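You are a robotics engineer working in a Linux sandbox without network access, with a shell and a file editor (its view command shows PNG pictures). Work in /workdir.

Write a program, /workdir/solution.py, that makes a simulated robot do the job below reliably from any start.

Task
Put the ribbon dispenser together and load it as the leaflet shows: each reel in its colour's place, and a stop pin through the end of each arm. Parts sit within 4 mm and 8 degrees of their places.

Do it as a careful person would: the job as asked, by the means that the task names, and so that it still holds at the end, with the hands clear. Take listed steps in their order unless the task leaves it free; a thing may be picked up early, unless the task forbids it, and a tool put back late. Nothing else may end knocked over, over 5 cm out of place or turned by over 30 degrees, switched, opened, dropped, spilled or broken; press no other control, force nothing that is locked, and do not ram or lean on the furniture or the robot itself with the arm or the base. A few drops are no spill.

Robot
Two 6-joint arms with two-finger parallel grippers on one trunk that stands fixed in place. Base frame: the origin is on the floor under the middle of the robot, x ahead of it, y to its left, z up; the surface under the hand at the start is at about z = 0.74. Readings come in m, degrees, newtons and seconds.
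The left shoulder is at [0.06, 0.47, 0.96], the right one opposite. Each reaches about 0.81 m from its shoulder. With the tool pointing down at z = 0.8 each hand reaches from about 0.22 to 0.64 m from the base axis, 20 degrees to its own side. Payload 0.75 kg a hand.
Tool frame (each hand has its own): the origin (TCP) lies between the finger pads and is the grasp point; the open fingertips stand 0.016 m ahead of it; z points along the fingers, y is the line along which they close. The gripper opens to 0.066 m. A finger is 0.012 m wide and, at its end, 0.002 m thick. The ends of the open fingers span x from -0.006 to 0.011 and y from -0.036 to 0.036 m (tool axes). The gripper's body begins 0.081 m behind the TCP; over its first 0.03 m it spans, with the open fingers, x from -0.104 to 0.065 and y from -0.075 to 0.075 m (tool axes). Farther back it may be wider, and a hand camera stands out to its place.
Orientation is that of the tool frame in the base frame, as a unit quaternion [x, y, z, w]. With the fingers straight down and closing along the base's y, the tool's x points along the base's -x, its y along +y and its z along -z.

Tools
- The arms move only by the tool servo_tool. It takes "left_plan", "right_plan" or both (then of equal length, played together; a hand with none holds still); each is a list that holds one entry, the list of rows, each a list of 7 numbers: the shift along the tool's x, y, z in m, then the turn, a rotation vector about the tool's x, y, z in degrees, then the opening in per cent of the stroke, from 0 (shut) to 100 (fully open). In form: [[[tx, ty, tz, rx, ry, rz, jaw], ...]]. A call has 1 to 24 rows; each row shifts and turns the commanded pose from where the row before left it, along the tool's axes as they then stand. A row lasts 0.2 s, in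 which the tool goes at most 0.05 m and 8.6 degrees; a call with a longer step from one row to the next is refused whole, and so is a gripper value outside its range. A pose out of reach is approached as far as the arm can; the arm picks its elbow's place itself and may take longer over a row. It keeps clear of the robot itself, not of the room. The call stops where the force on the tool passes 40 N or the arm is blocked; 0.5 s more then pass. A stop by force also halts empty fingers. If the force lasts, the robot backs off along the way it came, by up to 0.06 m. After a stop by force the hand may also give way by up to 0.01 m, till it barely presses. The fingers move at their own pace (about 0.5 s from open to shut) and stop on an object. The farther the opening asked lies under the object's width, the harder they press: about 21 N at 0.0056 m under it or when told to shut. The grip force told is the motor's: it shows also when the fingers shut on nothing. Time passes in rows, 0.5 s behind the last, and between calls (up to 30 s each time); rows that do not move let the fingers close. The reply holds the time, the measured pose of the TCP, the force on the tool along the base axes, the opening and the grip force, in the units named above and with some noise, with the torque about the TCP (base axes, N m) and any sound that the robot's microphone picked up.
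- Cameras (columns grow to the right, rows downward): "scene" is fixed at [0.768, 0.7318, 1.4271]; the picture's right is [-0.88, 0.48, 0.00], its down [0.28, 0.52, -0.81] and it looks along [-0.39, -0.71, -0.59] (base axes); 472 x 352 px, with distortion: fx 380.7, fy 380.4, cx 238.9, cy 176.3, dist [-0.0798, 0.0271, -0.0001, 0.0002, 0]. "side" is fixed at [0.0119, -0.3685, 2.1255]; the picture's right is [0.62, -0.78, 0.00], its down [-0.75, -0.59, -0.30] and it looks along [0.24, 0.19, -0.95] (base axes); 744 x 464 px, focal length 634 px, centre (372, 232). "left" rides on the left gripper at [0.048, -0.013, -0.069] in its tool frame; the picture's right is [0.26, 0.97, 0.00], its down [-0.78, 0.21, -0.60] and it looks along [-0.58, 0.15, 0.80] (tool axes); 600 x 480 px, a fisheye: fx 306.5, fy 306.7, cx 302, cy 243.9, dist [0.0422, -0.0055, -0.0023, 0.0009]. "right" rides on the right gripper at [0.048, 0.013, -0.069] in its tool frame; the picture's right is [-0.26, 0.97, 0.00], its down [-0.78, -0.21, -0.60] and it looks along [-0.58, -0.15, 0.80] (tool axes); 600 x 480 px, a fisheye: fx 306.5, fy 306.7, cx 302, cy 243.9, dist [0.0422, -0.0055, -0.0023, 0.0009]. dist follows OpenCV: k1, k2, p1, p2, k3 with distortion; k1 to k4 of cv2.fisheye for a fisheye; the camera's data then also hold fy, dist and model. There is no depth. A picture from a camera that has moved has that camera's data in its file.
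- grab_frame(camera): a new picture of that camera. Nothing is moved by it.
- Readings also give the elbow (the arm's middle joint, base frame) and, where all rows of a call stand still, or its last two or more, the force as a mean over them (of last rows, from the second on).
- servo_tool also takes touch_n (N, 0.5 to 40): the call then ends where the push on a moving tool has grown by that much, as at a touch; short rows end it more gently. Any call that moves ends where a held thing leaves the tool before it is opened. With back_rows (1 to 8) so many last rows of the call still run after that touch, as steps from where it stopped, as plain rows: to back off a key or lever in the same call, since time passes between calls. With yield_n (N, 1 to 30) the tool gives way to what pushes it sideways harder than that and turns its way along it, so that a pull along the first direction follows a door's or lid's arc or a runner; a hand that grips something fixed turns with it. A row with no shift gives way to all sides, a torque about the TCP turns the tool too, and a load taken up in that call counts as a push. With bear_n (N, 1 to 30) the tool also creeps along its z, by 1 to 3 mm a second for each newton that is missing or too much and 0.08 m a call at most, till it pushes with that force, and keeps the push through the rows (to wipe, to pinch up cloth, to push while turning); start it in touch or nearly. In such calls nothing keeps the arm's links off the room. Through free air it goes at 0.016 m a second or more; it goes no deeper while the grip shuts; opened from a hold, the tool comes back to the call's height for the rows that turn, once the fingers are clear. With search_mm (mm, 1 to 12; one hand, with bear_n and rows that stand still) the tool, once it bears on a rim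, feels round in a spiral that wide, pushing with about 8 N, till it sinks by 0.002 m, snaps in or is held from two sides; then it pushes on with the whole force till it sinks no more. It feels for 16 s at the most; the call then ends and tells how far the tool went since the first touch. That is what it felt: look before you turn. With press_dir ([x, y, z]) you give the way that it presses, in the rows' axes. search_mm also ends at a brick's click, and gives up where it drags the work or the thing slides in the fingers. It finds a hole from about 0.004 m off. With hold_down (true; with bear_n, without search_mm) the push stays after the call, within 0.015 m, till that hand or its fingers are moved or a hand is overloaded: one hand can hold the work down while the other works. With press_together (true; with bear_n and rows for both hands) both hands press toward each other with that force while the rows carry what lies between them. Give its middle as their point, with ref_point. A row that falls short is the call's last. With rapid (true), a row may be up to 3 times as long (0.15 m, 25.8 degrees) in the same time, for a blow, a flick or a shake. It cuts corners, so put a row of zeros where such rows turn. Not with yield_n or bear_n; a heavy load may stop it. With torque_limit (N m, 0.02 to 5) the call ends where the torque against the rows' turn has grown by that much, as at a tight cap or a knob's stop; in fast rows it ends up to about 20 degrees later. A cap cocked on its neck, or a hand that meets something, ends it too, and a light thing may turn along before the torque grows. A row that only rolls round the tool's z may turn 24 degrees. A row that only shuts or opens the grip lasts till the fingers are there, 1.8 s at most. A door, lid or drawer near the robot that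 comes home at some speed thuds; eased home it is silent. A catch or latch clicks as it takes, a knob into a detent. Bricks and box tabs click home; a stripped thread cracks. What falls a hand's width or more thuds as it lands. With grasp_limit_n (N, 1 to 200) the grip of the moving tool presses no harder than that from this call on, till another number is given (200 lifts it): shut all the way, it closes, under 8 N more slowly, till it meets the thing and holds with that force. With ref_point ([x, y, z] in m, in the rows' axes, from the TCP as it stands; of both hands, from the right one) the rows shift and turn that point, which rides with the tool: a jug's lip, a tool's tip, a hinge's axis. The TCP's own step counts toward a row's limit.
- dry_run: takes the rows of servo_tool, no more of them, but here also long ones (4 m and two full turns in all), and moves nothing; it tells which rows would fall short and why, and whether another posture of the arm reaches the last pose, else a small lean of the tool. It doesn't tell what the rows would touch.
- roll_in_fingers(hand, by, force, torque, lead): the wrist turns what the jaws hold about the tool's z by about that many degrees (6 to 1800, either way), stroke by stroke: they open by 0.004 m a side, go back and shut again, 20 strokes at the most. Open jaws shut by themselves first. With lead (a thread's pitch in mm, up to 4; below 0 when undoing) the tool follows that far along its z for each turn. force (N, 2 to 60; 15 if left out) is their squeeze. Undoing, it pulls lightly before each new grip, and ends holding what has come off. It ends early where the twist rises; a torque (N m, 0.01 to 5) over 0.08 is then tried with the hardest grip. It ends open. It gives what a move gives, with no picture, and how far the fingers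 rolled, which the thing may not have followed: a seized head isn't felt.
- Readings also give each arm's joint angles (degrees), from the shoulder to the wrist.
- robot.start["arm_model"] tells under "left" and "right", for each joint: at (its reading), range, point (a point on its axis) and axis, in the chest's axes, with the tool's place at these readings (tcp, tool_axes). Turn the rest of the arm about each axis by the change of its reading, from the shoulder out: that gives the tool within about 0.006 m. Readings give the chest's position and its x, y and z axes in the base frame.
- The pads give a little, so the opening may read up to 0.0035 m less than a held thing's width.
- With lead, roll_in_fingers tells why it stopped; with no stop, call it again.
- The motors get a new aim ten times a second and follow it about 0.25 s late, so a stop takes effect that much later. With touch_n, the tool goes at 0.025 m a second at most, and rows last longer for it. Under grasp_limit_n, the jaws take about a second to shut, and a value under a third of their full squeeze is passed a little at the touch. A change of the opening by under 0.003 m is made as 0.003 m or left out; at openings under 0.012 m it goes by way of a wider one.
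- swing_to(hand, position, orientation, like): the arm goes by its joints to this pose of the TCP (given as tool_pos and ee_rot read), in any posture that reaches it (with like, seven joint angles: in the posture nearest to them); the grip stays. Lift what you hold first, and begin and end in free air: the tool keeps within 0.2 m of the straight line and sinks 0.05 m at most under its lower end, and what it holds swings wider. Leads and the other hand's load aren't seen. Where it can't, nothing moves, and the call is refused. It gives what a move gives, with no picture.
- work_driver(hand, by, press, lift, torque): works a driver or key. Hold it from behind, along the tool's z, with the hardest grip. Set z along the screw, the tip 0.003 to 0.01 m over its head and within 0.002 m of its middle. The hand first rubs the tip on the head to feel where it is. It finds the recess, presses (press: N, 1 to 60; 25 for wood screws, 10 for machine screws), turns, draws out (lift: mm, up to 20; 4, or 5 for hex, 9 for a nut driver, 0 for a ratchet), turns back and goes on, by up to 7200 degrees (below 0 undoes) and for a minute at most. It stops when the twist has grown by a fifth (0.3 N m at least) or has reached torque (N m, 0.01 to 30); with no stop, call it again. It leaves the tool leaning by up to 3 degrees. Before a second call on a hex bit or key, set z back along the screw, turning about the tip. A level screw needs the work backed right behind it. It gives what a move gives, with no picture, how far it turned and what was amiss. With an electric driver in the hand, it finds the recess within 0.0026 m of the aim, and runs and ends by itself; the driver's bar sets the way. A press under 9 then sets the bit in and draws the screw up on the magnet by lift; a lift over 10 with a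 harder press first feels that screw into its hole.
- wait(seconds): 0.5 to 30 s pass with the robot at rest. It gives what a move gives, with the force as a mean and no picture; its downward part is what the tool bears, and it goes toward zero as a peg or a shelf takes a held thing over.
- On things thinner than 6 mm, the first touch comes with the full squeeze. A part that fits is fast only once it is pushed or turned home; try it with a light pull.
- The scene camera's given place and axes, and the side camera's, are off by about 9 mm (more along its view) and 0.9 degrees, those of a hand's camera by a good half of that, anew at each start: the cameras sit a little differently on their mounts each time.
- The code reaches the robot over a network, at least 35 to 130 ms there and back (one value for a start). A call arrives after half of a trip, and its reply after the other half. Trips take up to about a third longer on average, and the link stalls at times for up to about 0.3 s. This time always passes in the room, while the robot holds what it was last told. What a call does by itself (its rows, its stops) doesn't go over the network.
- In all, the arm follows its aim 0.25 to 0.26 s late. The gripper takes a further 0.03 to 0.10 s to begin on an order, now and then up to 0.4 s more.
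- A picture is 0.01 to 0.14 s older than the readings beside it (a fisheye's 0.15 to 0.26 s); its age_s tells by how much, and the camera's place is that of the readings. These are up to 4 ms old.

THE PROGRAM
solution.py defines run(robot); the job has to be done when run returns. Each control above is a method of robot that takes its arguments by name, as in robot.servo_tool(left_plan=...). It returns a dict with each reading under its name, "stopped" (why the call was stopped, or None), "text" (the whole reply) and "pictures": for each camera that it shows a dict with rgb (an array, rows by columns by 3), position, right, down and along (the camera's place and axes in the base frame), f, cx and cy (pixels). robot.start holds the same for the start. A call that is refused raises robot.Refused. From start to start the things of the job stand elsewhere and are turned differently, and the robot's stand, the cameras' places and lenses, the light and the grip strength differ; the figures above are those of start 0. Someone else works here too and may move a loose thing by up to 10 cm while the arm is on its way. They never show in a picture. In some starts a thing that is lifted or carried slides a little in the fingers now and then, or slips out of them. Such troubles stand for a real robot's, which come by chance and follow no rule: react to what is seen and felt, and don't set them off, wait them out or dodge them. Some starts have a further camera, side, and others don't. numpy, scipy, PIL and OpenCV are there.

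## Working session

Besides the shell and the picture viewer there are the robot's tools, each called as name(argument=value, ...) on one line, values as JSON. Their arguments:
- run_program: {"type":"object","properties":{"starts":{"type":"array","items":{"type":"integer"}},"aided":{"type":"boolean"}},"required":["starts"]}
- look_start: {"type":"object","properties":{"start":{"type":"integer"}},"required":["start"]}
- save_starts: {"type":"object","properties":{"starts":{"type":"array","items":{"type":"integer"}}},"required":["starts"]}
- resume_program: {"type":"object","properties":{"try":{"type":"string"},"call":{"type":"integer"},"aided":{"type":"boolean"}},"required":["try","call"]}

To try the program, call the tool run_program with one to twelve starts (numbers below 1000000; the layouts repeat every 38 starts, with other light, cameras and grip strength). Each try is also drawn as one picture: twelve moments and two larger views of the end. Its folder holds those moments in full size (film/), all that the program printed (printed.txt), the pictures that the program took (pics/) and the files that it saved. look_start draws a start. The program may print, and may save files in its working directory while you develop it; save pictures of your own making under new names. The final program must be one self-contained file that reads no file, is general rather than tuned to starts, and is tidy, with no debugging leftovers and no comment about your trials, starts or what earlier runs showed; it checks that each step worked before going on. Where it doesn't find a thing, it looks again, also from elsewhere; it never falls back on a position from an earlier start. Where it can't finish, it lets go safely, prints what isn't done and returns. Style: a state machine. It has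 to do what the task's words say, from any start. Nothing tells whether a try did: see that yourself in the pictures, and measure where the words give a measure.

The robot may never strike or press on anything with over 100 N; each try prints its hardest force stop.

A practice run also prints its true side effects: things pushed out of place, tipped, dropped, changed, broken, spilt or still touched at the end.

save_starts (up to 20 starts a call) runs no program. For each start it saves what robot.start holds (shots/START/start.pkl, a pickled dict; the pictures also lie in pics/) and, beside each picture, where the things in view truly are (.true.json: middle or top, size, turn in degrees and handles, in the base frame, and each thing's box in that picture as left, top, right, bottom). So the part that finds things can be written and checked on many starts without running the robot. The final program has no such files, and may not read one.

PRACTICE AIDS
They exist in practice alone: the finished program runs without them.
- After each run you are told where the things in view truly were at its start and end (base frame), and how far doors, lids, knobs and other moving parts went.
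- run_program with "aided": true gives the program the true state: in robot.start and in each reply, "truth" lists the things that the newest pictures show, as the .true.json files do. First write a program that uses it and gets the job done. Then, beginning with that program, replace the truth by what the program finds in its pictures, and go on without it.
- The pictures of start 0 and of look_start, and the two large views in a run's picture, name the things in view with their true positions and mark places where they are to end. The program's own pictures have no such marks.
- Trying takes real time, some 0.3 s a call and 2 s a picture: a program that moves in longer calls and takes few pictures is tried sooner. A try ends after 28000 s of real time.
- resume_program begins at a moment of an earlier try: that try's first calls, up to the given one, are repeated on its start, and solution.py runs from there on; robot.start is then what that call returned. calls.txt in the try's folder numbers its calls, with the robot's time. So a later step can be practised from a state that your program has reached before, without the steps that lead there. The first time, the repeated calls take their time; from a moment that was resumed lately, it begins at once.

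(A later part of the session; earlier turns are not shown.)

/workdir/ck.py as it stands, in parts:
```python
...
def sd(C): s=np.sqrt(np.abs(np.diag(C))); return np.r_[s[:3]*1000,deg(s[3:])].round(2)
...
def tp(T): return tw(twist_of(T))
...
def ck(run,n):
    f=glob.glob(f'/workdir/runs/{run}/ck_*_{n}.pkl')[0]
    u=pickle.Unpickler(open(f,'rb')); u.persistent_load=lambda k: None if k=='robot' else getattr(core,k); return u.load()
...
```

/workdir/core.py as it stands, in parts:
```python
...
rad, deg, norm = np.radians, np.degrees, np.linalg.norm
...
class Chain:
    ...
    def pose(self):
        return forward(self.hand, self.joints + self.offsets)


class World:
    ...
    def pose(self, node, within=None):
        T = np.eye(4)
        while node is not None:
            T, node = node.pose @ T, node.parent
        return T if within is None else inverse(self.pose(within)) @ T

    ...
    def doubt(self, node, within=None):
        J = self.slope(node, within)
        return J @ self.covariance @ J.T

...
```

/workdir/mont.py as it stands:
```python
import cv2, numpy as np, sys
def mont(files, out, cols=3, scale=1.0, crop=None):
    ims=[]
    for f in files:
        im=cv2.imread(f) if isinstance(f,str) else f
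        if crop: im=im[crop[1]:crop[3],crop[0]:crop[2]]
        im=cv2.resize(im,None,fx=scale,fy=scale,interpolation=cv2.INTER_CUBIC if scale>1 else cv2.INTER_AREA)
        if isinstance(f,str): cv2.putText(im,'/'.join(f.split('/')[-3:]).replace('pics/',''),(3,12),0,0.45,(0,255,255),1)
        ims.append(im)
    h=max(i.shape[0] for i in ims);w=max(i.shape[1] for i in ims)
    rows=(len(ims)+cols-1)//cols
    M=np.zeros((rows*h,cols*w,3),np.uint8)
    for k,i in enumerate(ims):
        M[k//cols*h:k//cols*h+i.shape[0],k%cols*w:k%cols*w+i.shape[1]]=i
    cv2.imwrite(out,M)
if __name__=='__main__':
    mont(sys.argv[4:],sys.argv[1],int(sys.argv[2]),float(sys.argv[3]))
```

```bash
cd /workdir && cat src/z_dev.py exp.py exp_p.py; cat build.py; cat runs/067_start2017/printed.txt | head -30; grep -n "STATE" runs/067_start2017/log.txt | sed -n 30,50p
```

```text
import pickle,os,time,sys,glob,traceback
np.set_printoptions(suppress=True,linewidth=200,precision=2)
def sd(C): s=np.sqrt(np.abs(np.diag(C))); return np.r_[s[:3]*1000,deg(s[3:])].round(2)
def tw(t): return np.r_[t[:3]*1000,deg(t[3:])].round(2)
def tp(T): return tw(twist_of(T))
LOG=open('log.txt','w')
def log(*a): print(*a,file=LOG,flush=True)
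class Counted:
    def __init__(s,r): s.r=r; s.n=0; s.start=r.start; s.Refused=r.Refused
    def __getattr__(s,k):
        f=getattr(s.r,k)
        def g(**a):
            out=f(**a); s.n+=1
            if k not in('wait','grab_frame'):
                h='left' if 'left_plan' in a or a.get('hand')=='left' else 'right'
                opt={x:y for x,y in a.items() if not x.endswith('plan') and k!='swing_to' and x!='press_dir'}
                log(f"   [{s.n}] {out['time']} {k[:5]} {h[0]} n={len(a.get(h+'_plan',[[]])[0])} {opt or ''} p={out[h+'_tool_pos']} F={out[h+'_contact_force']} w={out[h+'_gripper_width']}",
                    {x:y for x,y in out.items() if y is not None and x not in s.start and x not in('pictures','text') and 'mean force' not in x and 'allow' not in x} or '',out['stopped'] or '')
                s.text=out['text']
            return out
        return g
DUMP=False; FITS=[]; VIEW=[None,0]
_fit=World.fit
def _fit2(self,view,part,*a,**k):
    f=_fit(self,view,part,*a,**k); f.view=view; f.name=part.name; f.screens=self.screens(view.hand,part) if DUMP else None; FITS.append(f); return f
World.fit=_fit2
def flush():
    v=VIEW[0]
    if v is not None:
        im=cv2.resize(v.rgb[...,::-1],None,fx=2,fy=2,interpolation=cv2.INTER_CUBIC); txt=[]
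        for f in FITS:
            if f.view is not v or not hasattr(f,'outline'): continue
            txt.append(f'{f.name}:{f.support:.2f}/{f.evidence:.0f}/{f.surprise:.0f}')
            for p,m,c in zip(f.outline.pixels(f.pose)[0],f.met,f.outline.clear):
                cv2.circle(im,tuple(((p+0.5)*2-0.5).round().astype(int)),1,(0,255,0) if m and c else (0,0,255) if c else (255,128,0),-1)
        cv2.imwrite(f'o{VIEW[1]:04d}.jpg',im[::-1,::-1],[cv2.IMWRITE_JPEG_QUALITY,85]); log(f'  view {VIEW[1]} {v.hand[0]}',*[t for t in txt if not t.startswith('None')])
        if DUMP: pickle.dump((v.rgb,v.centre,v.focal,v.lens,v.hand,v.width,[(f.name,f.pose,f.support,f.screens.solids,f.screens.balls) for f in FITS if f.view is v and hasattr(f,'outline') and f.name]),open(f'f{VIEW[1]:04d}.pkl','wb'))
    FITS.clear(); VIEW[0]=None
_view=Rig.view
def _view2(self,hand,*a,**k):
    flush(); v=_view(self,hand,*a,**k); VIEW[:]=[v,self.robot.n]; return v
Rig.view=_view2
_call=Rig.call
def _call2(self,*a,**k): flush(); return _call(self,*a,**k)
Rig.call=_call2
class Pk(pickle.Pickler):
    def persistent_id(s,o):
        if isinstance(o,Counted): return 'robot'
        if isinstance(o,Shape):
            for k,v in globals().items():
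                if v is o: return k
        if isinstance(o,type) and globals().get(o.__name__) is o: return o.__name__
def save(job):
    job.rig.take(job.rig.robot.wait(seconds=0.5)); r=job.rig.reply
    job.rig.reply={k:v for k,v in r.items() if k!='pictures'}
    n=job.rig.robot.n
    with open(f"ck_{r['time']}_{r['left_tool_pos'][0]}_{r['right_tool_pos'][0]}_{n}.pkl",'wb') as f: Pk(f).dump(job)
    log(f"STATE {job.state} {getattr(job,'step','')} at call {n}, t={r['time']}, cpu={time.process_time():.0f}")
def load(robot):
    robot=Counted(robot); r=robot.start
    if r['time']<0.3: return Job(robot)
    key=np.array([r['time'],r['left_tool_pos'][0],r['right_tool_pos'][0]]); log('resume at',key.tolist())
    f=min(sorted(glob.glob("/workdir/runs/*/ck_*.pkl")),key=lambda f:np.abs(np.array(f.split('ck_')[1].split('_')[:3],float)-key)@[1,3000,3000]); log(f)
    u=pickle.Unpickler(open(f,'rb')); u.persistent_load=lambda k: robot if k=='robot' else globals()[k]
    robot.n=int(f[:-4].split('_')[-1]); job=u.load()
    job.__dict__.setdefault('dip',3.3)
    return job
def report(job):
    W=job.world
    log('PARTS',*[f"{p.name} {tp(W.pose(p))[:3].round(0)};" for p in W.parts]); log('offsets',[deg(W.chain[h].offsets) for h in SIDE])
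def drive(job,until=(),troubles=12):
    try:
        while job.state and job.state not in until and sum(job.failures.values())<troubles:
            if job.state not in('decide','recover'): save(job)
            job.advance()
        save(job); print('undone:',job.undone())
    except Exception:
        flush(); log(traceback.format_exc()); print(traceback.format_exc().splitlines()[-1])
    flush(); report(job)
_trim=Arm.trim
def _trim2(self,T,point,*a,**k):
    m=self.miss(T,point); r=_trim(self,T,point,*a,**k); log('    trim',tw(m),'->',tw(self.miss(T,point))); return r
Arm.trim=_trim2
def run(robot):
    job=load(robot); drive(job)
def run(robot):
    job=load(robot); job.visits.clear(); job.failures.clear(); drive(job,until=('take_reel',))
import sys,glob
src=''.join(open(f).read() for f in sorted(glob.glob('/workdir/src/[a-y]_*.py')))
stub='\n\ndef dev(o,**k): o.__dict__.update(k)\n'
open('/workdir/core.py','w').write(src+stub)
if len(sys.argv)>1:
    if sys.argv[1]=='final': open('/workdir/solution.py','w').write(''.join(l for l in src.splitlines(True) if not l.lstrip().startswith(('log(','dev('))))
    else: open('/workdir/solution.py','w').write(src+stub+'\n\n'+open('/workdir/src/z_dev.py').read()+'\n\n'+open(sys.argv[1]).read())
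In the state take_pin: the first pin has slipped out of the fingers.
In the state take_pin: the first pin has slipped out of the fingers.
In the state take_pin: the first pin has slipped out of the fingers.
In the state take_pin: the first pin has slipped out of the fingers.
In the state take_pin: the first pin is out of reach.
In the state take_pin: the first pin is out of reach.
In the state take_pin: the first pin is out of reach.
In the state take_pin: the first pin is out of reach.
In the state take_pin: the first pin is out of reach.
In the state take_pin: the first pin is out of reach.
undone: ['first pin', 'second pin', 'yellow', 'green', 'orange', 'blue', 'red', 'purple', 'third pin', 'fourth pin']
298:STATE search 4 at call 315, t=569.9, cpu=91
301:STATE take_pin 4 at call 319, t=573.8, cpu=91
303:STATE search 4 at call 320, t=575.0, cpu=91
306:STATE take_pin 4 at call 324, t=578.8, cpu=92
308:STATE put_down 4 at call 325, t=579.9, cpu=92
309:STATE search 4 at call 326, t=581.0, cpu=92
312:STATE take_pin 4 at call 330, t=584.9, cpu=93
314:STATE search 4 at call 331, t=586.0, cpu=93
317:STATE take_pin 4 at call 335, t=589.7, cpu=93
319:STATE search 4 at call 336, t=590.8, cpu=93
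322:STATE take_pin 4 at call 340, t=594.4, cpu=94
323:STATE give_up 4 at call 341, t=595.5, cpu=94
324:STATE finish 4 at call 342, t=596.5, cpu=94
328:STATE None 4 at call 345, t=604.5, cpu=94
```

View /workdir/runs/067_start2017/film.png

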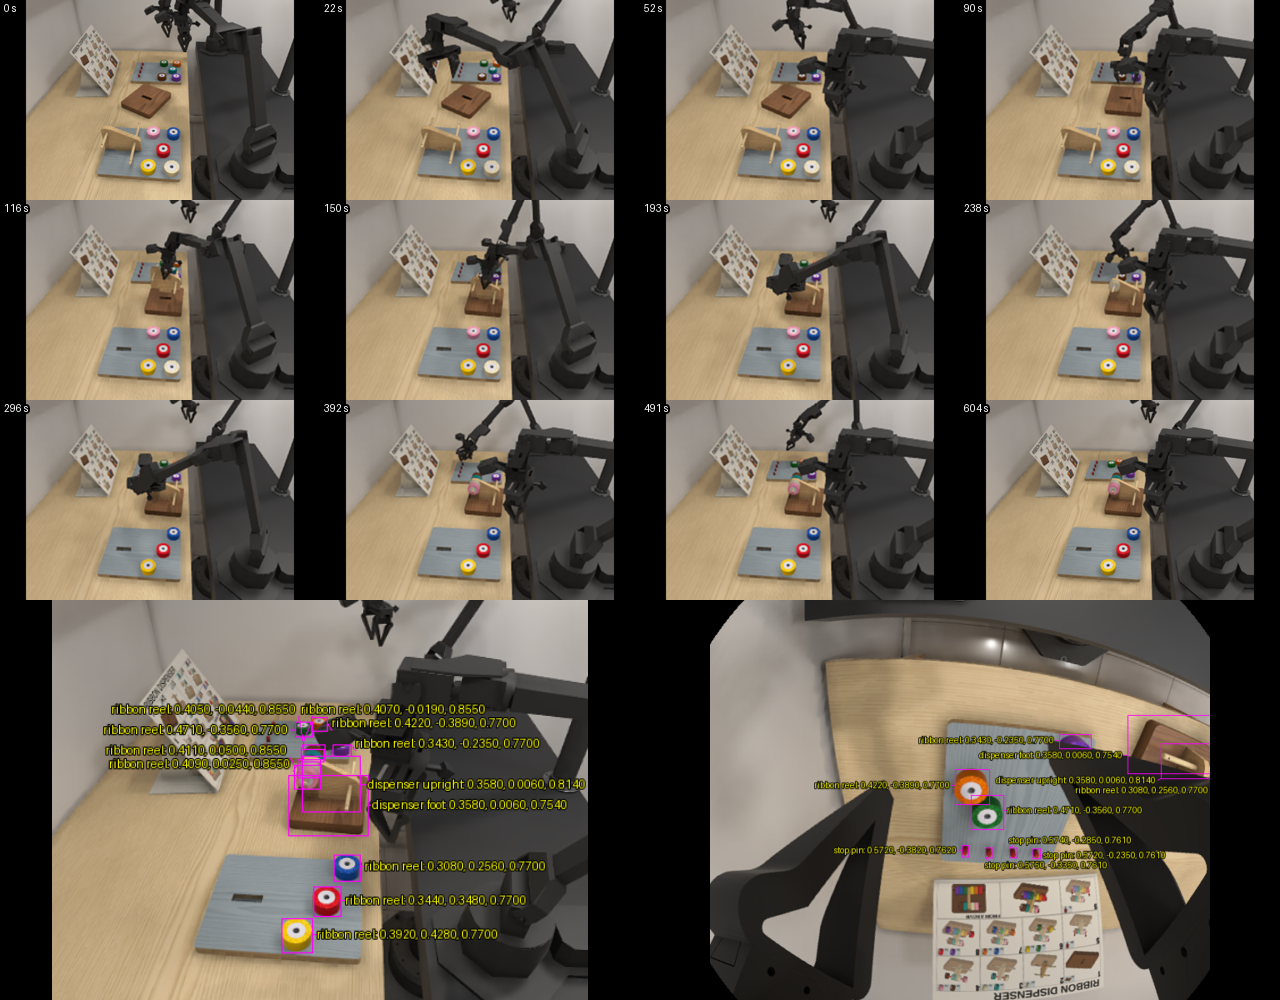

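```bash
cd /workdir && grep -n "" runs/067_start2017/log.txt | awk -F: '$1>=225 && $1<=296' | cut -c1-220 | grep -v "view\|astray"; tail -5 runs/067_start2017/log.txt | cut -c1-900
```

```text
225:TROUBLE take_pin 4 the first pin has slipped out of the fingers
226:STATE search 4 at call 246, t=398.3, cpu=38
227:   [247] 404.4 servo r n=24  p=[0.4803, -0.3285, 1.1073] F=[1.8, 0.7, -2.1] w=0.0659  
228:   [248] 407.4 servo r n=12  p=[0.5151, -0.3349, 0.9123] F=[0.1, 1.0, 2.0] w=0.0659  
230:STATE take_pin 4 at call 251, t=413.2, cpu=43
232:   [252] 419.1 servo r n=24  p=[0.5369, -0.3533, 0.9047] F=[1.0, 1.4, 2.2] w=0.0299  
233:   [253] 420.7 servo r n=5  p=[0.539, -0.36, 0.8336] F=[-0.2, 0.3, 2.6] w=0.0299  
235:   [256] 423.3 servo r n=3  p=[0.539, -0.3598, 0.8059] F=[1.1, 0.5, 2.2] w=0.0299  
236:   [257] 424.9 servo r n=5  p=[0.5406, -0.3591, 0.7854] F=[-2.5, -1.6, 2.4] w=0.0299  
237:   [258] 425.9 servo r n=2  p=[0.5392, -0.3594, 0.7849] F=[-3.3, -1.6, 2.3] w=0.0299  
238:    trim [ 1.1  -1.37  0.23  0.17  0.06 -0.13] -> [ 0.03 -0.27  0.3  -0.18 -0.23  0.14]
239:   [259] 426.8 servo r n=1 {'grasp_limit_n': 200} p=[0.5377, -0.3579, 0.7821] F=[-3.4, -0.5, 0.0] w=0.0115  
240:   [260] 428.1 servo r n=7  p=[0.5375, -0.3552, 0.7873] F=[2.9, 0.9, -0.1] w=0.0 {'stopped in row 2 (right hand)': 'the held thing left the tool; the commanded pose is now the measured one'} stopped in row 2 (right h
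241:TROUBLE take_pin 4 the first pin has slipped out of the fingers
242:STATE search 4 at call 261, t=429.1, cpu=44
243:   [262] 435.2 servo r n=24  p=[0.5013, -0.399, 1.0814] F=[-7.2, 0.2, -3.3] w=0.0659  
244:   [263] 438.8 servo r n=15  p=[0.5189, -0.3431, 0.9477] F=[0.5, 1.0, 1.7] w=0.0659  
245:   [264] 439.6 swing r n=0  p=[0.5192, -0.3432, 0.9473] F=[-1.0, -0.5, 1.2] w=0.0659  
247:STATE take_pin 4 at call 267, t=450.1, cpu=53
249:   [268] 456.1 servo r n=24  p=[0.5376, -0.3605, 0.8729] F=[-4.2, -1.0, 1.0] w=0.0299  
250:   [269] 457.5 servo r n=4  p=[0.5496, -0.3663, 0.8352] F=[-4.9, -2.0, 1.2] w=0.0299  
252:   [272] 460.4 servo r n=3  p=[0.5486, -0.3669, 0.806] F=[1.1, 0.3, 1.6] w=0.0299  
253:   [273] 462.0 servo r n=5  p=[0.5506, -0.3658, 0.7857] F=[-5.1, -2.0, 2.1] w=0.0299  
254:   [274] 462.9 servo r n=2  p=[0.5493, -0.3658, 0.7835] F=[-4.2, -1.5, 2.1] w=0.0299  
255:    trim [ 0.84 -1.27  0.49  0.22  0.14  0.25] -> [-1.31 -0.5  -0.89  0.07 -0.7   0.21]
256:   [275] 463.9 servo r n=2  p=[0.5502, -0.3669, 0.7855] F=[-3.8, -1.3, 2.2] w=0.0299  
257:    trim [-1.31 -0.5  -0.89  0.07 -0.7   0.21] -> [ 1.08 -0.23  0.13 -0.23  0.27  0.04]
258:   [276] 464.9 servo r n=2  p=[0.5501, -0.3661, 0.7852] F=[-2.9, -1.3, 1.1] w=0.0299  
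259:    trim [ 1.08 -0.23  0.13 -0.23  0.27  0.04] -> [ 0.4  -0.78  0.19 -0.13  0.18 -0.08]
260:   [277] 465.8 servo r n=1 {'grasp_limit_n': 200} p=[0.5475, -0.3649, 0.7817] F=[-3.5, -1.9, -0.8] w=0.0115  
261:   [278] 467.1 servo r n=8  p=[0.547, -0.3627, 0.7861] F=[0.5, 0.2, -0.2] w=0.0 {'stopped in row 2 (right hand)': 'the held thing left the tool; the commanded pose is now the measured one'} stopped in row 2 (right ha
262:TROUBLE take_pin 4 the first pin has slipped out of the fingers
263:STATE search 4 at call 279, t=468.2, cpu=54
264:   [280] 473.9 servo r n=24  p=[0.4985, -0.3564, 0.8799] F=[4.5, 1.9, -2.1] w=0.0659  
265:   [281] 476.8 servo r n=12  p=[0.4799, -0.3591, 0.8926] F=[3.6, 2.3, -0.9] w=0.0659  
266:   [282] 477.6 swing r n=0  p=[0.4796, -0.359, 0.8926] F=[3.0, 1.1, -2.1] w=0.0659  
268:STATE take_pin 4 at call 285, t=490.8, cpu=66
270:   [286] 498.8 servo r n=24  p=[0.5095, -0.3131, 0.9681] F=[-3.1, -2.4, -1.0] w=0.0299  
271:   [287] 502.8 servo r n=17  p=[0.5628, -0.3719, 0.8342] F=[-4.8, -1.2, 1.2] w=0.0299  
273:   [290] 505.6 servo r n=3  p=[0.5586, -0.3723, 0.8057] F=[0.0, 0.4, 2.9] w=0.0299  
274:   [291] 507.2 servo r n=5  p=[0.5596, -0.3703, 0.7854] F=[-4.7, -2.6, 1.5] w=0.0299  
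275:   [292] 508.1 servo r n=1 {'grasp_limit_n': 200} p=[0.5603, -0.3695, 0.7832] F=[-2.9, -1.4, 0.3] w=0.0119  
276:   [293] 509.7 servo r n=7  p=[0.5589, -0.3655, 0.7971] F=[0.5, -0.2, 1.1] w=0.0 {'stopped in row 3 (right hand)': 'the held thing left the tool; the commanded pose is now the measured one'} stopped in row 3 (right h
277:TROUBLE take_pin 4 the first pin has slipped out of the fingers
278:STATE put_down 4 at call 294, t=510.7, cpu=69
279:STATE search 4 at call 295, t=511.8, cpu=69
280:   [296] 512.7 swing r n=0  p=[0.5585, -0.3654, 0.7969] F=[-1.7, -1.1, -0.2] w=0.0  
281:   [297] 518.6 servo r n=24  p=[0.494, -0.351, 0.864] F=[0.4, 0.4, -3.6] w=0.0659  
282:   [298] 522.8 servo r n=18  p=[0.4947, -0.3606, 0.8949] F=[1.6, 1.3, -2.7] w=0.0659  
285:   [301] 536.1 servo r n=6  p=[0.532, -0.3283, 0.8952] F=[-5.5, -3.2, -0.2] w=0.0659  
288:   [304] 551.6 servo r n=24  p=[0.4981, -0.3674, 0.8993] F=[2.6, 1.1, -2.1] w=0.0659  
289:   [305] 554.0 servo r n=9  p=[0.4916, -0.3705, 0.9123] F=[2.7, 0.1, -2.6] w=0.0659  
290:STATE take_pin 4 at call 308, t=556.7, cpu=89
291:TROUBLE take_pin 4 the first pin is out of reach
292:STATE search 4 at call 309, t=557.8, cpu=89
294:   [310] 563.3 servo r n=24  p=[0.5086, -0.3444, 0.8943] F=[0.1, 1.2, 1.6] w=0.0659  
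295:   [311] 565.7 servo r n=9  p=[0.5134, -0.3236, 0.8925] F=[-1.6, -1.9, 1.3] w=0.0659  
296:STATE take_pin 4 at call 314, t=568.8, cpu=90
   [343] 602.1 servo r n=24  p=[0.2726, -0.4155, 1.0415] F=[3.3, 1.3, 1.3] w=0.0659  
   [344] 603.4 servo r n=4  p=[0.2534, -0.4168, 1.0477] F=[3.8, 0.6, 1.6] w=0.0659  
STATE None 4 at call 345, t=604.5, cpu=94
PARTS red [347. 346. 770.]; blue [310. 254. 770.]; cream [410.  22. 855.]; pink [412.  47. 856.]; yellow [396. 425. 771.]; brown [405. -48. 855.]; purple [ 341. -237.  770.]; teal [407. -23. 855.]; orange [ 418. -393.  770.]; green [ 469. -360.  771.]; foot [358.   4. 768.]; right board [ 420. -290.  758.]; left board [430. 340. 758.]; upright [358.   4. 768.]; first pin [ 578. -340.  743.]; second pin [ 530. -215.  758.]; third pin [ 529. -316.  758.]; fourth pin [ 529. -266.  758.];
offsets [array([ 0.12,  0.31, -0.51, -2.06, -1.08, -1.16]), array([-0.55,  0.09, -0.47,  0.53,  2.16,  2.7 ])]
```

```bash
cd /workdir && cat src/b_shapes.py | sed -n 1,190p; cat ck.py
```

```text
# ---------------------------------------------------------------- the parts' shapes

TABLE, BOARD_TOP, FOOT_TOP, SLOT_DEPTH = 0.740, 0.758, 0.768, 0.014
REEL_RADIUS, HUB_RADIUS, BORE_RADIUS, REEL_WIDTH = 0.027, 0.0165, 0.00545, 0.025
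PIN_RADIUS, PIN_HEAD, SHAFT_RADIUS, PIN_SHAFT = 0.006, 0.018, 0.002, 0.014
PLATE_HALF, TENON_DEPTH, ROD_RADIUS = 0.009, 0.020, 0.005
PLATE_OUTLINE = np.array([[72, 0], [72, 100], [66, 108.5], [56, 111.5], [36, 109], [-66, 60.5], [-72, 52],
                          [-72, 0]]) * MM
# Each of the upright's two rods: its y and z, and how far its holes and its ends lie from the plate's middle.
RODS = {'upper': (0.050, 0.088, 0.068, 0.078), 'lower': (-0.050, 0.043, 0.0935, 0.1035)}


def edge(points, tangents, face, other_face):
    """Samples of an edge: point, tangent, the normals of the two faces that meet there, and a weight."""
    n = len(points)
    columns = [np.broadcast_to(np.asarray(c, float), (n, 3)) for c in (points, tangents, face, other_face)]
    return np.c_[np.hstack(columns), np.full(n, min(1.0, 4.0 / n))]


def straight(a, b, n, face, other_face):
    return edge(np.linspace(a, b, n), unit(np.subtract(b, a)), face, other_face)


def spokes(axis, n):
    u = unit(np.cross(axis, [0.3, 0.5, 0.81]))
    angles = np.linspace(0, 2 * np.pi, n, endpoint=False)[:, None]
    return np.cos(angles) * u + np.sin(angles) * np.cross(axis, u)


def ring(centre, axis, radius, n, rim=False):
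    """A circle on the face whose normal is axis: a mark on that face, or the rim of a cylinder."""
    out = spokes(axis, n)
    samples = edge(centre + radius * out, np.cross(axis, out), axis, out if rim else axis)
    samples[:, 12] *= 2
    return samples


def flanks(a, b, radius, n, eye):
    """The two lines that bound a cylinder as it is seen from eye."""
    axis = unit(b - a)
    toward = eye - a - axis * (axis @ (eye - a))
    near = min(radius / (norm(toward) + 1e-9), 1.0)
    if near > 0.9:
        return []
    normals = [near * unit(toward) + s * np.sqrt(1 - near ** 2) * np.cross(axis, unit(toward)) for s in (1, -1)]
    return [straight(a + radius * m, b + radius * m, n, unit(eye - a), -unit(eye - a)) for m in normals]


def solid(points):
    """The planes (outward normal, offset) of the convex hull of some points."""
    return np.unique(ConvexHull(points).equations.round(6) + 0.0, axis=0)


def box(low, high):
    return np.array(list(itertools.product(*zip(low, high))))


def cylinder(a, b, radius):
    rim = radius * spokes(unit(np.subtract(b, a)), 16)
    return np.vstack([a + rim, b + rim])


class Shape:
    """A part's convex pieces, and the edges that it shows to an eye given in the part's own frame."""
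    round = False

    def __init__(self, *pieces):
        self.corners = np.vstack(pieces)
        self.solids = [solid(piece) for piece in pieces]
        self.radius = norm(self.corners, axis=1).max()
        self.balls = np.c_[self.corners, np.zeros(len(self.corners))]

    def edges(self, eye):
        return []

    def resting(self, T):
        """The pose T, raised or lowered till the part touches the level z = 0."""
        return shift(-apply(T, self.corners)[:, 2].min() * Z) @ T

    def nearest(self, T, other):
        """Of the poses in which the part looks as it does at T, the one nearest to another pose."""
        return frame(T[:3, 3], T[:3, 2], other[:3, 1]) if self.round else T


class Slab(Shape):
    """A board or the foot, with its origin in the middle of its top. The foot's slot runs along y."""

    def __init__(self, half_x, half_y, height, slot=False):
        super().__init__(box([-half_x, -half_y, -height], [half_x, half_y, 0]))
        self.half = np.array([half_x, half_y])
        self.lines = []
        for out, along in ((X, Y), (-X, Y), (Y, X), (-Y, X)):
            middle, reach = out * np.r_[self.half, 0], along * np.r_[self.half - 0.018, 0]
            self.lines.append(straight(middle - reach, middle + reach, 20, Z, out))
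            self.lines.append(straight(middle - reach - height * Z, middle + reach - height * Z, 10, -Z, out))
            if slot:
                middle, reach = out * [0.0091, 0.030, 0], along * [0.005, 0.025, 0]
                self.lines.append(straight(middle - reach, middle + reach, 10 if out[0] else 4, Z, Z))

    def edges(self, eye):
        return self.lines

    def nearest(self, T, other):
        return T if T[:3, 0] @ other[:3, 0] > 0 else T @ turn(np.pi * Z)


class Upright(Shape):
    """Origin at the root of the tenon; x along the rods, to the right as seen from the front; z up."""
    girth = 2 * PLATE_HALF

    def __init__(self):
        plate = np.array([[x, y, z] for x in (-PLATE_HALF, PLATE_HALF) for y, z in PLATE_OUTLINE])
        super().__init__(plate, box([-PLATE_HALF, -0.03, -TENON_DEPTH], [PLATE_HALF, 0.03, 0]),
                         *(cylinder([-end, y, z], [end, y, z], ROD_RADIUS) for y, z, _, end in RODS.values()))
        self.lines = []
        for s in (1, -1):
            for a, b, n, out in (((72, 5), (72, 94), 12, Y), ((-72, 5), (-72, 47), 7, -Y),
                                 ((-58, 64.5), (32, 107.5), 16, unit([0, -0.477, 1])),
                                 ((35, 0), (68, 0), 5, -Z), ((-35, 0), (-68, 0), 5, -Z),
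                                 ((30, -4), (30, -16), 3, Y), ((-30, -4), (-30, -16), 3, -Y),
                                 ((-25, -20), (25, -20), 7, -Z)):
                ends = [np.r_[s * PLATE_HALF, np.array(p) * MM] for p in (a, b)]
                self.lines.append(straight(*ends, n, s * X, out))

    def edges(self, eye):
        found = list(self.lines)
        for (y, z, hole, end), s in itertools.product(RODS.values(), (1, -1)):
            tip = np.array([s * end, y, z])
            found += flanks(np.array([s * 0.014, y, z]), tip - s * 0.003 * X, ROD_RADIUS, 12, eye)
            if norm(eye - tip) < 0.2:
                found.append(ring(tip - s * MM * X, s * X, ROD_RADIUS, 10))
                out = spokes(Z, 10)
                rim = 0.0021 * out + [s * hole, 0, 0]
                rim[:, 2] = np.sqrt(ROD_RADIUS ** 2 - rim[:, 1] ** 2)
                up = unit(rim * [0, 1, 1])
                found.append(edge(rim + [0, y, z], np.cross(up, out), up, up))
        return found


class Reel(Shape):
    """Origin in its middle, z along its bore."""
    round, girth = True, 2 * REEL_RADIUS

    def __init__(self):
        super().__init__(cylinder(-REEL_WIDTH / 2 * Z, REEL_WIDTH / 2 * Z, REEL_RADIUS))
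        self.lines = [ring(s * REEL_WIDTH / 2 * Z, s * Z, radius, n, radius == REEL_RADIUS) for s in (1, -1)
                      for radius, n in ((BORE_RADIUS, 12), (HUB_RADIUS, 24), (REEL_RADIUS, 24))]

    def edges(self, eye):
        return self.lines + flanks(-0.009 * Z, 0.009 * Z, REEL_RADIUS, 4, eye)


class Pin(Shape):
    """Origin under the head, z from the shaft to the head."""
    round, girth = True, 2 * PIN_RADIUS

    def __init__(self):
        head = np.vstack([cylinder(0 * Z, (PIN_HEAD - 0.0015) * Z, PIN_RADIUS), PIN_HEAD * Z + 0.0045 * spokes(Z, 16)])
        super().__init__(head, cylinder(-PIN_SHAFT * Z, 0 * Z, SHAFT_RADIUS))
        self.lines = [ring(PIN_HEAD * Z, Z, 0.0045, 16), ring(0 * Z, -Z, PIN_RADIUS, 20, True),
                      ring(-PIN_SHAFT * Z, -Z, SHAFT_RADIUS, 12, True)]

    def edges(self, eye):
        return (self.lines + flanks(0.001 * Z, (PIN_HEAD - 0.003) * Z, PIN_RADIUS, 6, eye)
                + flanks(-(PIN_SHAFT - 0.002) * Z, -0.002 * Z, SHAFT_RADIUS, 6, eye))


class Fingers(Shape):
    """Both fingers at some opening, in the tool frame, with the edges that the hand's own camera sees."""

    def __init__(self, width):
        super().__init__(*(finger_corners(width, s, (0, 0.03, 0.06, 0.095)) for s in (1, -1)))
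        self.lines = []
        for s in (1, -1):
            near, far = np.array([0.0091, s * width / 2, 0.015]), np.array([-0.0005, s * width / 2, 0.015])
            outer = near + s * 0.0025 * Y
            for a, way, n in ((near, far - near, 5), (far, 0.04 * np.array([-0.3527, s * 0.0968, -1]), 14),
                              (outer, 0.03 * np.array([0.205, s * 0.4172, -1]), 14)):
                margin = 0.2 if n == 5 else 0.08
                self.lines.append(straight(a + margin * way, a + (1 - margin) * way, n, X - Z, Z - X))

    def edges(self, eye):
        return self.lines


FOOT, BOARD = Slab(0.105, 0.090, 0.028, slot=True), Slab(0.150, 0.120, 0.018)
UPRIGHT, REEL, PIN = Upright(), Reel(), Pin()
TRUNK = solid(box([-0.3, -0.7, 0], [0.18, 0.7, 0.84]))
import core,pickle,glob,sys
from core import *
import numpy as np
np.set_printoptions(suppress=True,linewidth=200,precision=2)
def sd(C): s=np.sqrt(np.abs(np.diag(C))); return np.r_[s[:3]*1000,deg(s[3:])].round(2)
def tw(t): return np.r_[t[:3]*1000,deg(t[3:])].round(2)
def tp(T): return tw(twist_of(T))
core.log=print; core.tp=tp; core.sd=sd
def ck(run,n):
    f=glob.glob(f'/workdir/runs/{run}/ck_*_{n}.pkl')[0]
    u=pickle.Unpickler(open(f,'rb')); u.persistent_load=lambda k: None if k=='robot' else getattr(core,k); return u.load()
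def why(job,hand,q,width=None):
    """nearest obstacle and ball"""
    W=job.world; R=Room(W,hand,width); balls=R.body(hand,q,R.balls)
    H=np.maximum.reduceat(np.c_[balls[:,:3],np.ones(len(balls))]@R.planes.T,R.starts,axis=1)-balls[:,3:]
    names=['table','trunk']+['fence']*len(W.fences)+[p.name for p in W.parts if p.parent is not W.tool[hand] for _ in p.shape.solids]
    i,j=np.unravel_index(H.argmin(),H.shape); arm=(cdist(balls[:,:3],R.far[:,:3])-balls[:,3:]-R.far[:,3]).min()
    return f'{names[j]} {H[i,j]*1000:.1f} ball {(R.balls[i]*1000).round() if i<len(R.balls) else "arm"} other arm {arm*1000:.0f}'
```

```bash
cd /workdir && sed -n 212,225p runs/067_start2017/log.txt | cut -c1-260; python3 - <<'E'
from ck import *
for n in (236,246,251,267,285):
    j=ck('067_start2017',n); W=j.world
    print(n,[ (p, tp(W.pose(j.scene.named[p]))[:3].round(1).tolist(), sd(W.doubt(j.scene.named[p],None) if False else W.doubt(j.scene.named[p],W.camera['right']))[:3].tolist()) for p in ('first pin','third pin')])
    print('   board',tp(W.pose(j.scene.named['right board'])), 'chain', deg(W.chain['right'].offsets))
E
grep -n "in hand.*pin" runs/067*/log.txt | cut -c1-140 | head -50
```

```text
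   [231] 374.5 servo r n=1 {'grasp_limit_n': 200} p=[0.4018, -0.0515, 0.8604] F=[-1.1, -2.5, 2.8] w=0.0655  
   [232] 376.7 servo r n=8  p=[0.3986, -0.0924, 0.879] F=[3.9, 3.9, -3.2] w=0.0655  
STATE push_reel 3 at call 235, t=379.2, cpu=38
home? 46.5 48.0
STATE take_pin 4 at call 236, t=380.2, cpu=38
  view 234 r foot:0.98/8/0 upright:0.77/30/2 brown:0.94/21/2
   [237] 385.8 servo r n=24  p=[0.4472, -0.2825, 0.8301] F=[-4.5, -2.6, 1.8] w=0.0295  
   [238] 389.0 servo r n=13  p=[0.5241, -0.3539, 0.8325] F=[0.3, 1.2, 2.0] w=0.0295  
  view 240 r first pin:0.78/19/3 first pin:0.78/19/1 third pin:0.82/12/9
   [241] 391.7 servo r n=3  p=[0.5233, -0.352, 0.8053] F=[1.2, 0.8, 2.4] w=0.0295  
   [242] 393.2 servo r n=5  p=[0.5249, -0.3509, 0.7849] F=[-3.3, -1.4, 2.5] w=0.0295  
   [243] 394.2 servo r n=1 {'grasp_limit_n': 200} p=[0.5249, -0.3488, 0.7828] F=[-1.4, -0.3, 0.1] w=0.0122  
   [244] 396.2 servo r n=7  p=[0.5231, -0.3471, 0.8157] F=[2.8, -1.8, -8.6] w=0.0119  
TROUBLE take_pin 4 the first pin has slipped out of the fingers
236 [('first pin', [528.9, -366.3, 758.0], [1.22, 0.83, 0.96]), ('third pin', [529.4, -316.2, 758.0], [1.13, 0.79, 0.89])]
   board [ 420. -290.  758.    0.    0.   -2.] chain [-0.55  0.15 -0.5   0.49  2.14  2.71]
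246 [('first pin', [526.6, -360.0, 740.0], [1.62, 1.73, 1.12]), ('third pin', [529.0, -315.2, 757.9], [0.6, 0.44, 0.67])]
   board [ 420. -290.  758.    0.    0.   -2.] chain [-0.56  0.17 -0.52  0.51  2.17  2.67]
251 [('first pin', [542.6, -373.4, 758.0], [0.4, 0.25, 0.69]), ('third pin', [529.1, -315.2, 757.9], [0.85, 0.76, 0.65])]
   board [ 420. -290.  758.    0.    0.   -2.] chain [-0.56  0.16 -0.52  0.51  2.17  2.67]
267 [('first pin', [552.9, -380.0, 758.0], [0.41, 0.27, 0.72]), ('third pin', [529.0, -315.2, 757.9], [0.9, 0.82, 0.68])]
   board [ 420. -290.  758.    0.    0.   -2.] chain [-0.55  0.17 -0.52  0.51  2.17  2.67]
285 [('first pin', [565.0, -384.6, 758.0], [0.38, 0.26, 0.7]), ('third pin', [529.0, -315.2, 757.9], [0.87, 0.74, 0.67])]
   board [ 420. -290.  758.    0.    0.   -2.] chain [-0.54  0.15 -0.53  0.51  2.17  2.69]
runs/067_start2011/log.txt:154:in hand pink 0 [-1.47 -0.14  1.48 -0.61  0.03  0.  ] 0.0522
runs/067_start2011/log.txt:228:in hand first pin 0 [ 0.81 -0.33  1.26  0.23 -1.34  0.  ] 0.0113
runs/067_start2011/log.txt:282:in hand second pin 0 [-1.12 -0.39  0.97  0.06  1.42  0.  ] 0.011
runs/067_start2011/log.txt:571:in hand third pin 0 [ 0.33 -0.37  0.92  0.25  1.06  0.  ] 0.0113
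runs/067_start2011/log.txt:613:in hand fourth pin 0 [-0.72 -0.19  1.94  0.61  1.04  0.  ] 0.0113
runs/067_start2012/log.txt:153:in hand pink 0 [ 1.02 -0.11  1.41 -1.37 -0.89  0.  ] 0.0523
runs/067_start2012/log.txt:224:in hand first pin 0 [-0.66 -0.14  2.09 -0.12 -0.4  -0.  ] 0.0111
runs/067_start2012/log.txt:279:in hand second pin 0 [-0.22 -0.24  0.73 -0.29 -0.65 -0.  ] 0.0111
runs/067_start2012/log.txt:584:in hand third pin 0 [-0.3  -0.19  1.29 -0.14  0.65 -0.  ] 0.0107
runs/067_start2012/log.txt:640:in hand fourth pin 0 [-0.46 -0.19 -0.44 -0.25  0.18 -0.  ] 0.0109
runs/067_start2013/log.txt:164:in hand pink 0 [-0.65 -0.19  0.8  -1.15 -0.32 -0.  ] 0.0524
runs/067_start2013/log.txt:234:in hand first pin 0 [ 0.36 -0.33  1.84 -0.37 -1.1   0.  ] 0.0112
runs/067_start2013/log.txt:287:in hand second pin 0 [-0.29 -0.52  1.1  -0.18 -0.77 -0.  ] 0.011
runs/067_start2013/log.txt:571:in hand third pin 0 [-0.3  -0.23  1.08  0.6   0.37  0.  ] 0.0108
runs/067_start2013/log.txt:644:in hand fourth pin 0 [-0.51 -0.54  1.65 -0.16 -0.18 -0.  ] 0.0112
runs/067_start2014/log.txt:168:in hand pink 0 [ 0.48 -0.17  0.4  -0.99  0.14 -0.  ] 0.0524
runs/067_start2014/log.txt:240:in hand first pin 0 [ 0.1  -0.37  1.27 -0.03 -0.09  0.  ] 0.0111
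runs/067_start2014/log.txt:300:in hand second pin 0 [-0.56 -0.3   0.7  -0.18 -0.57 -0.  ] 0.0109
runs/067_start2014/log.txt:578:in hand third pin 0 [-0.08 -0.52  0.92 -0.81 -0.91  0.  ] 0.0111
runs/067_start2014/log.txt:622:in hand fourth pin 0 [-0.29 -0.35  1.51 -0.17 -0.31 -0.  ] 0.0109
runs/067_start2015/log.txt:161:in hand pink 0 [ 1.37 -0.24  0.58 -1.38  0.29 -0.  ] 0.0525
runs/067_start2015/log.txt:226:in hand first pin 0 [-0.78 -0.23  0.68  0.09 -0.27 -0.  ] 0.0109
runs/067_start2015/log.txt:278:in hand second pin 0 [ 1.03 -0.38  0.75 -0.11 -0.28 -0.  ] 0.0111
runs/067_start2015/log.txt:566:in hand third pin 0 [-1.11 -0.33  1.37 -0.04  1.4  -0.  ] 0.0111
runs/067_start2015/log.txt:613:in hand fourth pin 0 [-0.39 -0.26  0.31  0.69  0.03  0.  ] 0.0111
runs/067_start2016/log.txt:177:in hand pink 0 [ 0.4  -0.08 -0.13 -1.23 -0.14  0.  ] 0.0524
runs/067_start2016/log.txt:253:in hand first pin 0 [-0.81 -0.3   1.6   0.05  0.99  0.  ] 0.0109
runs/067_start2016/log.txt:301:in hand second pin 0 [-0.29 -0.33  1.58 -0.07 -0.37 -0.  ] 0.0112
runs/067_start2016/log.txt:625:in hand third pin 0 [-1.21 -0.12  2.09  0.87  1.25 -0.  ] 0.0112
runs/067_start2016/log.txt:687:in hand fourth pin 0 [ 0.36 -0.26  0.94  0.09 -0.22 -0.  ] 0.0109
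runs/067_start2017/log.txt:155:in hand pink 0 [ 0.23 -0.15  0.54 -0.7  -0.36  0.  ] 0.0522
runs/067_start2018/log.txt:172:in hand pink 0 [ 0.34 -0.13  0.41 -0.89 -0.35  0.  ] 0.0522
runs/067_start2018/log.txt:231:in hand first pin 0 [-0.36 -0.19  1.01 -0.26 -0.4  -0.  ] 0.0111
runs/067_start2018/log.txt:279:in hand second pin 0 [-1.84 -0.01  1.39  0.37  1.05  0.  ] 0.0112
runs/067_start2018/log.txt:583:in hand third pin 0 [-1.3  -0.04  0.76  0.51 -0.18 -0.  ] 0.0111
runs/067_start2018/log.txt:623:in hand fourth pin 0 [-0.43 -0.11  2.1   0.09 -0.    0.  ] 0.0111
runs/067_start2019/log.txt:161:in hand pink 0 [-0.22 -0.26  0.69 -0.69 -0.3  -0.  ] 0.0524
runs/067_start2019/log.txt:236:in hand first pin 0 [-0.64 -0.23  0.85 -0.12 -0.04 -0.  ] 0.0112
runs/067_start2019/log.txt:284:in hand second pin 0 [-1.35 -0.1   1.33  0.33 -0.27  0.  ] 0.0112
runs/067_start2019/log.txt:565:in hand third pin 0 [ 0.18 -0.24  1.02  0.01 -0.17  0.  ] 0.0112
runs/067_start2019/log.txt:629:in hand fourth pin 0 [-0.87 -0.19  1.14 -0.3  -0.07 -0.  ] 0.0111
runs/067_start2020/log.txt:177:in hand pink 0 [ 0.07 -0.01 -0.27 -0.52 -0.31  0.  ] 0.0524
runs/067_start2020/log.txt:257:in hand first pin 0 [-0.6  -0.36  2.34 -0.11  1.14 -0.  ] 0.0112
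runs/067_start2020/log.txt:315:in hand second pin 0 [ 0.13 -0.18  1.18  0.36 -0.1   0.  ] 0.0112
runs/067_start2020/log.txt:601:in hand third pin 0 [ 0.04 -0.25  1.17  0.14 -0.59  0.  ] 0.0112
runs/067_start2020/log.txt:687:in hand fourth pin 0 [-0.66 -0.29 -0.01 -0.02  1.   -0.  ] 0.0112
runs/067_start2021/log.txt:181:in hand pink 0 [-0.22 -0.14 -0.19 -0.5  -0.41 -0.  ] 0.0526
runs/067_start2021/log.txt:264:in hand first pin 0 [ 0.15  0.05  2.12  1.3  -1.37  0.  ] 0.0113
runs/067_start2021/log.txt:312:in hand second pin 0 [ 0.51 -0.17  1.13 -0.11 -0.51 -0.  ] 0.0113
runs/067_start2021/log.txt:606:in hand third pin 0 [-0.42 -0.06  1.1   0.66 -0.11  0.  ] 0.0113
```

```bash
cd /workdir && python3 sh.py cols=2 sc=1 067_start2017:240 067_start2017:201 067_start2017:255 067_start2017:289; cat sh.py
```

```text
import sys,glob,cv2
from mont import mont
# usage: sh.py [cols= sc= crop=] RUN:n RUN:n n ...   (RUN like 033_start8 or 033)
a=sys.argv[1:]; crop=None; sc=0.42; cols=3; ims=[]
for x in a:
    if '=' in x:
        k,v=x.split('=')
        if k=='crop': crop=[int(t) for t in v.split(',')]
        if k=='sc': sc=float(v)
        if k=='cols': cols=int(v)
        continue
    if ':' in x: r,x=x.split(':'); d=sorted(glob.glob('/workdir/runs/%s'%r)+glob.glob('/workdir/runs/%s_*'%r))[-1]
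    im=cv2.imread(f'{d}/o{int(x):04d}.jpg')
    if crop: im=im[crop[1]:crop[3],crop[0]:crop[2]].copy()
    cv2.putText(im,x,(5,30),0,1,(0,255,255),2); ims.append(im)
mont(ims,'/workdir/v/a.png',min(cols,len(ims)),sc)
```

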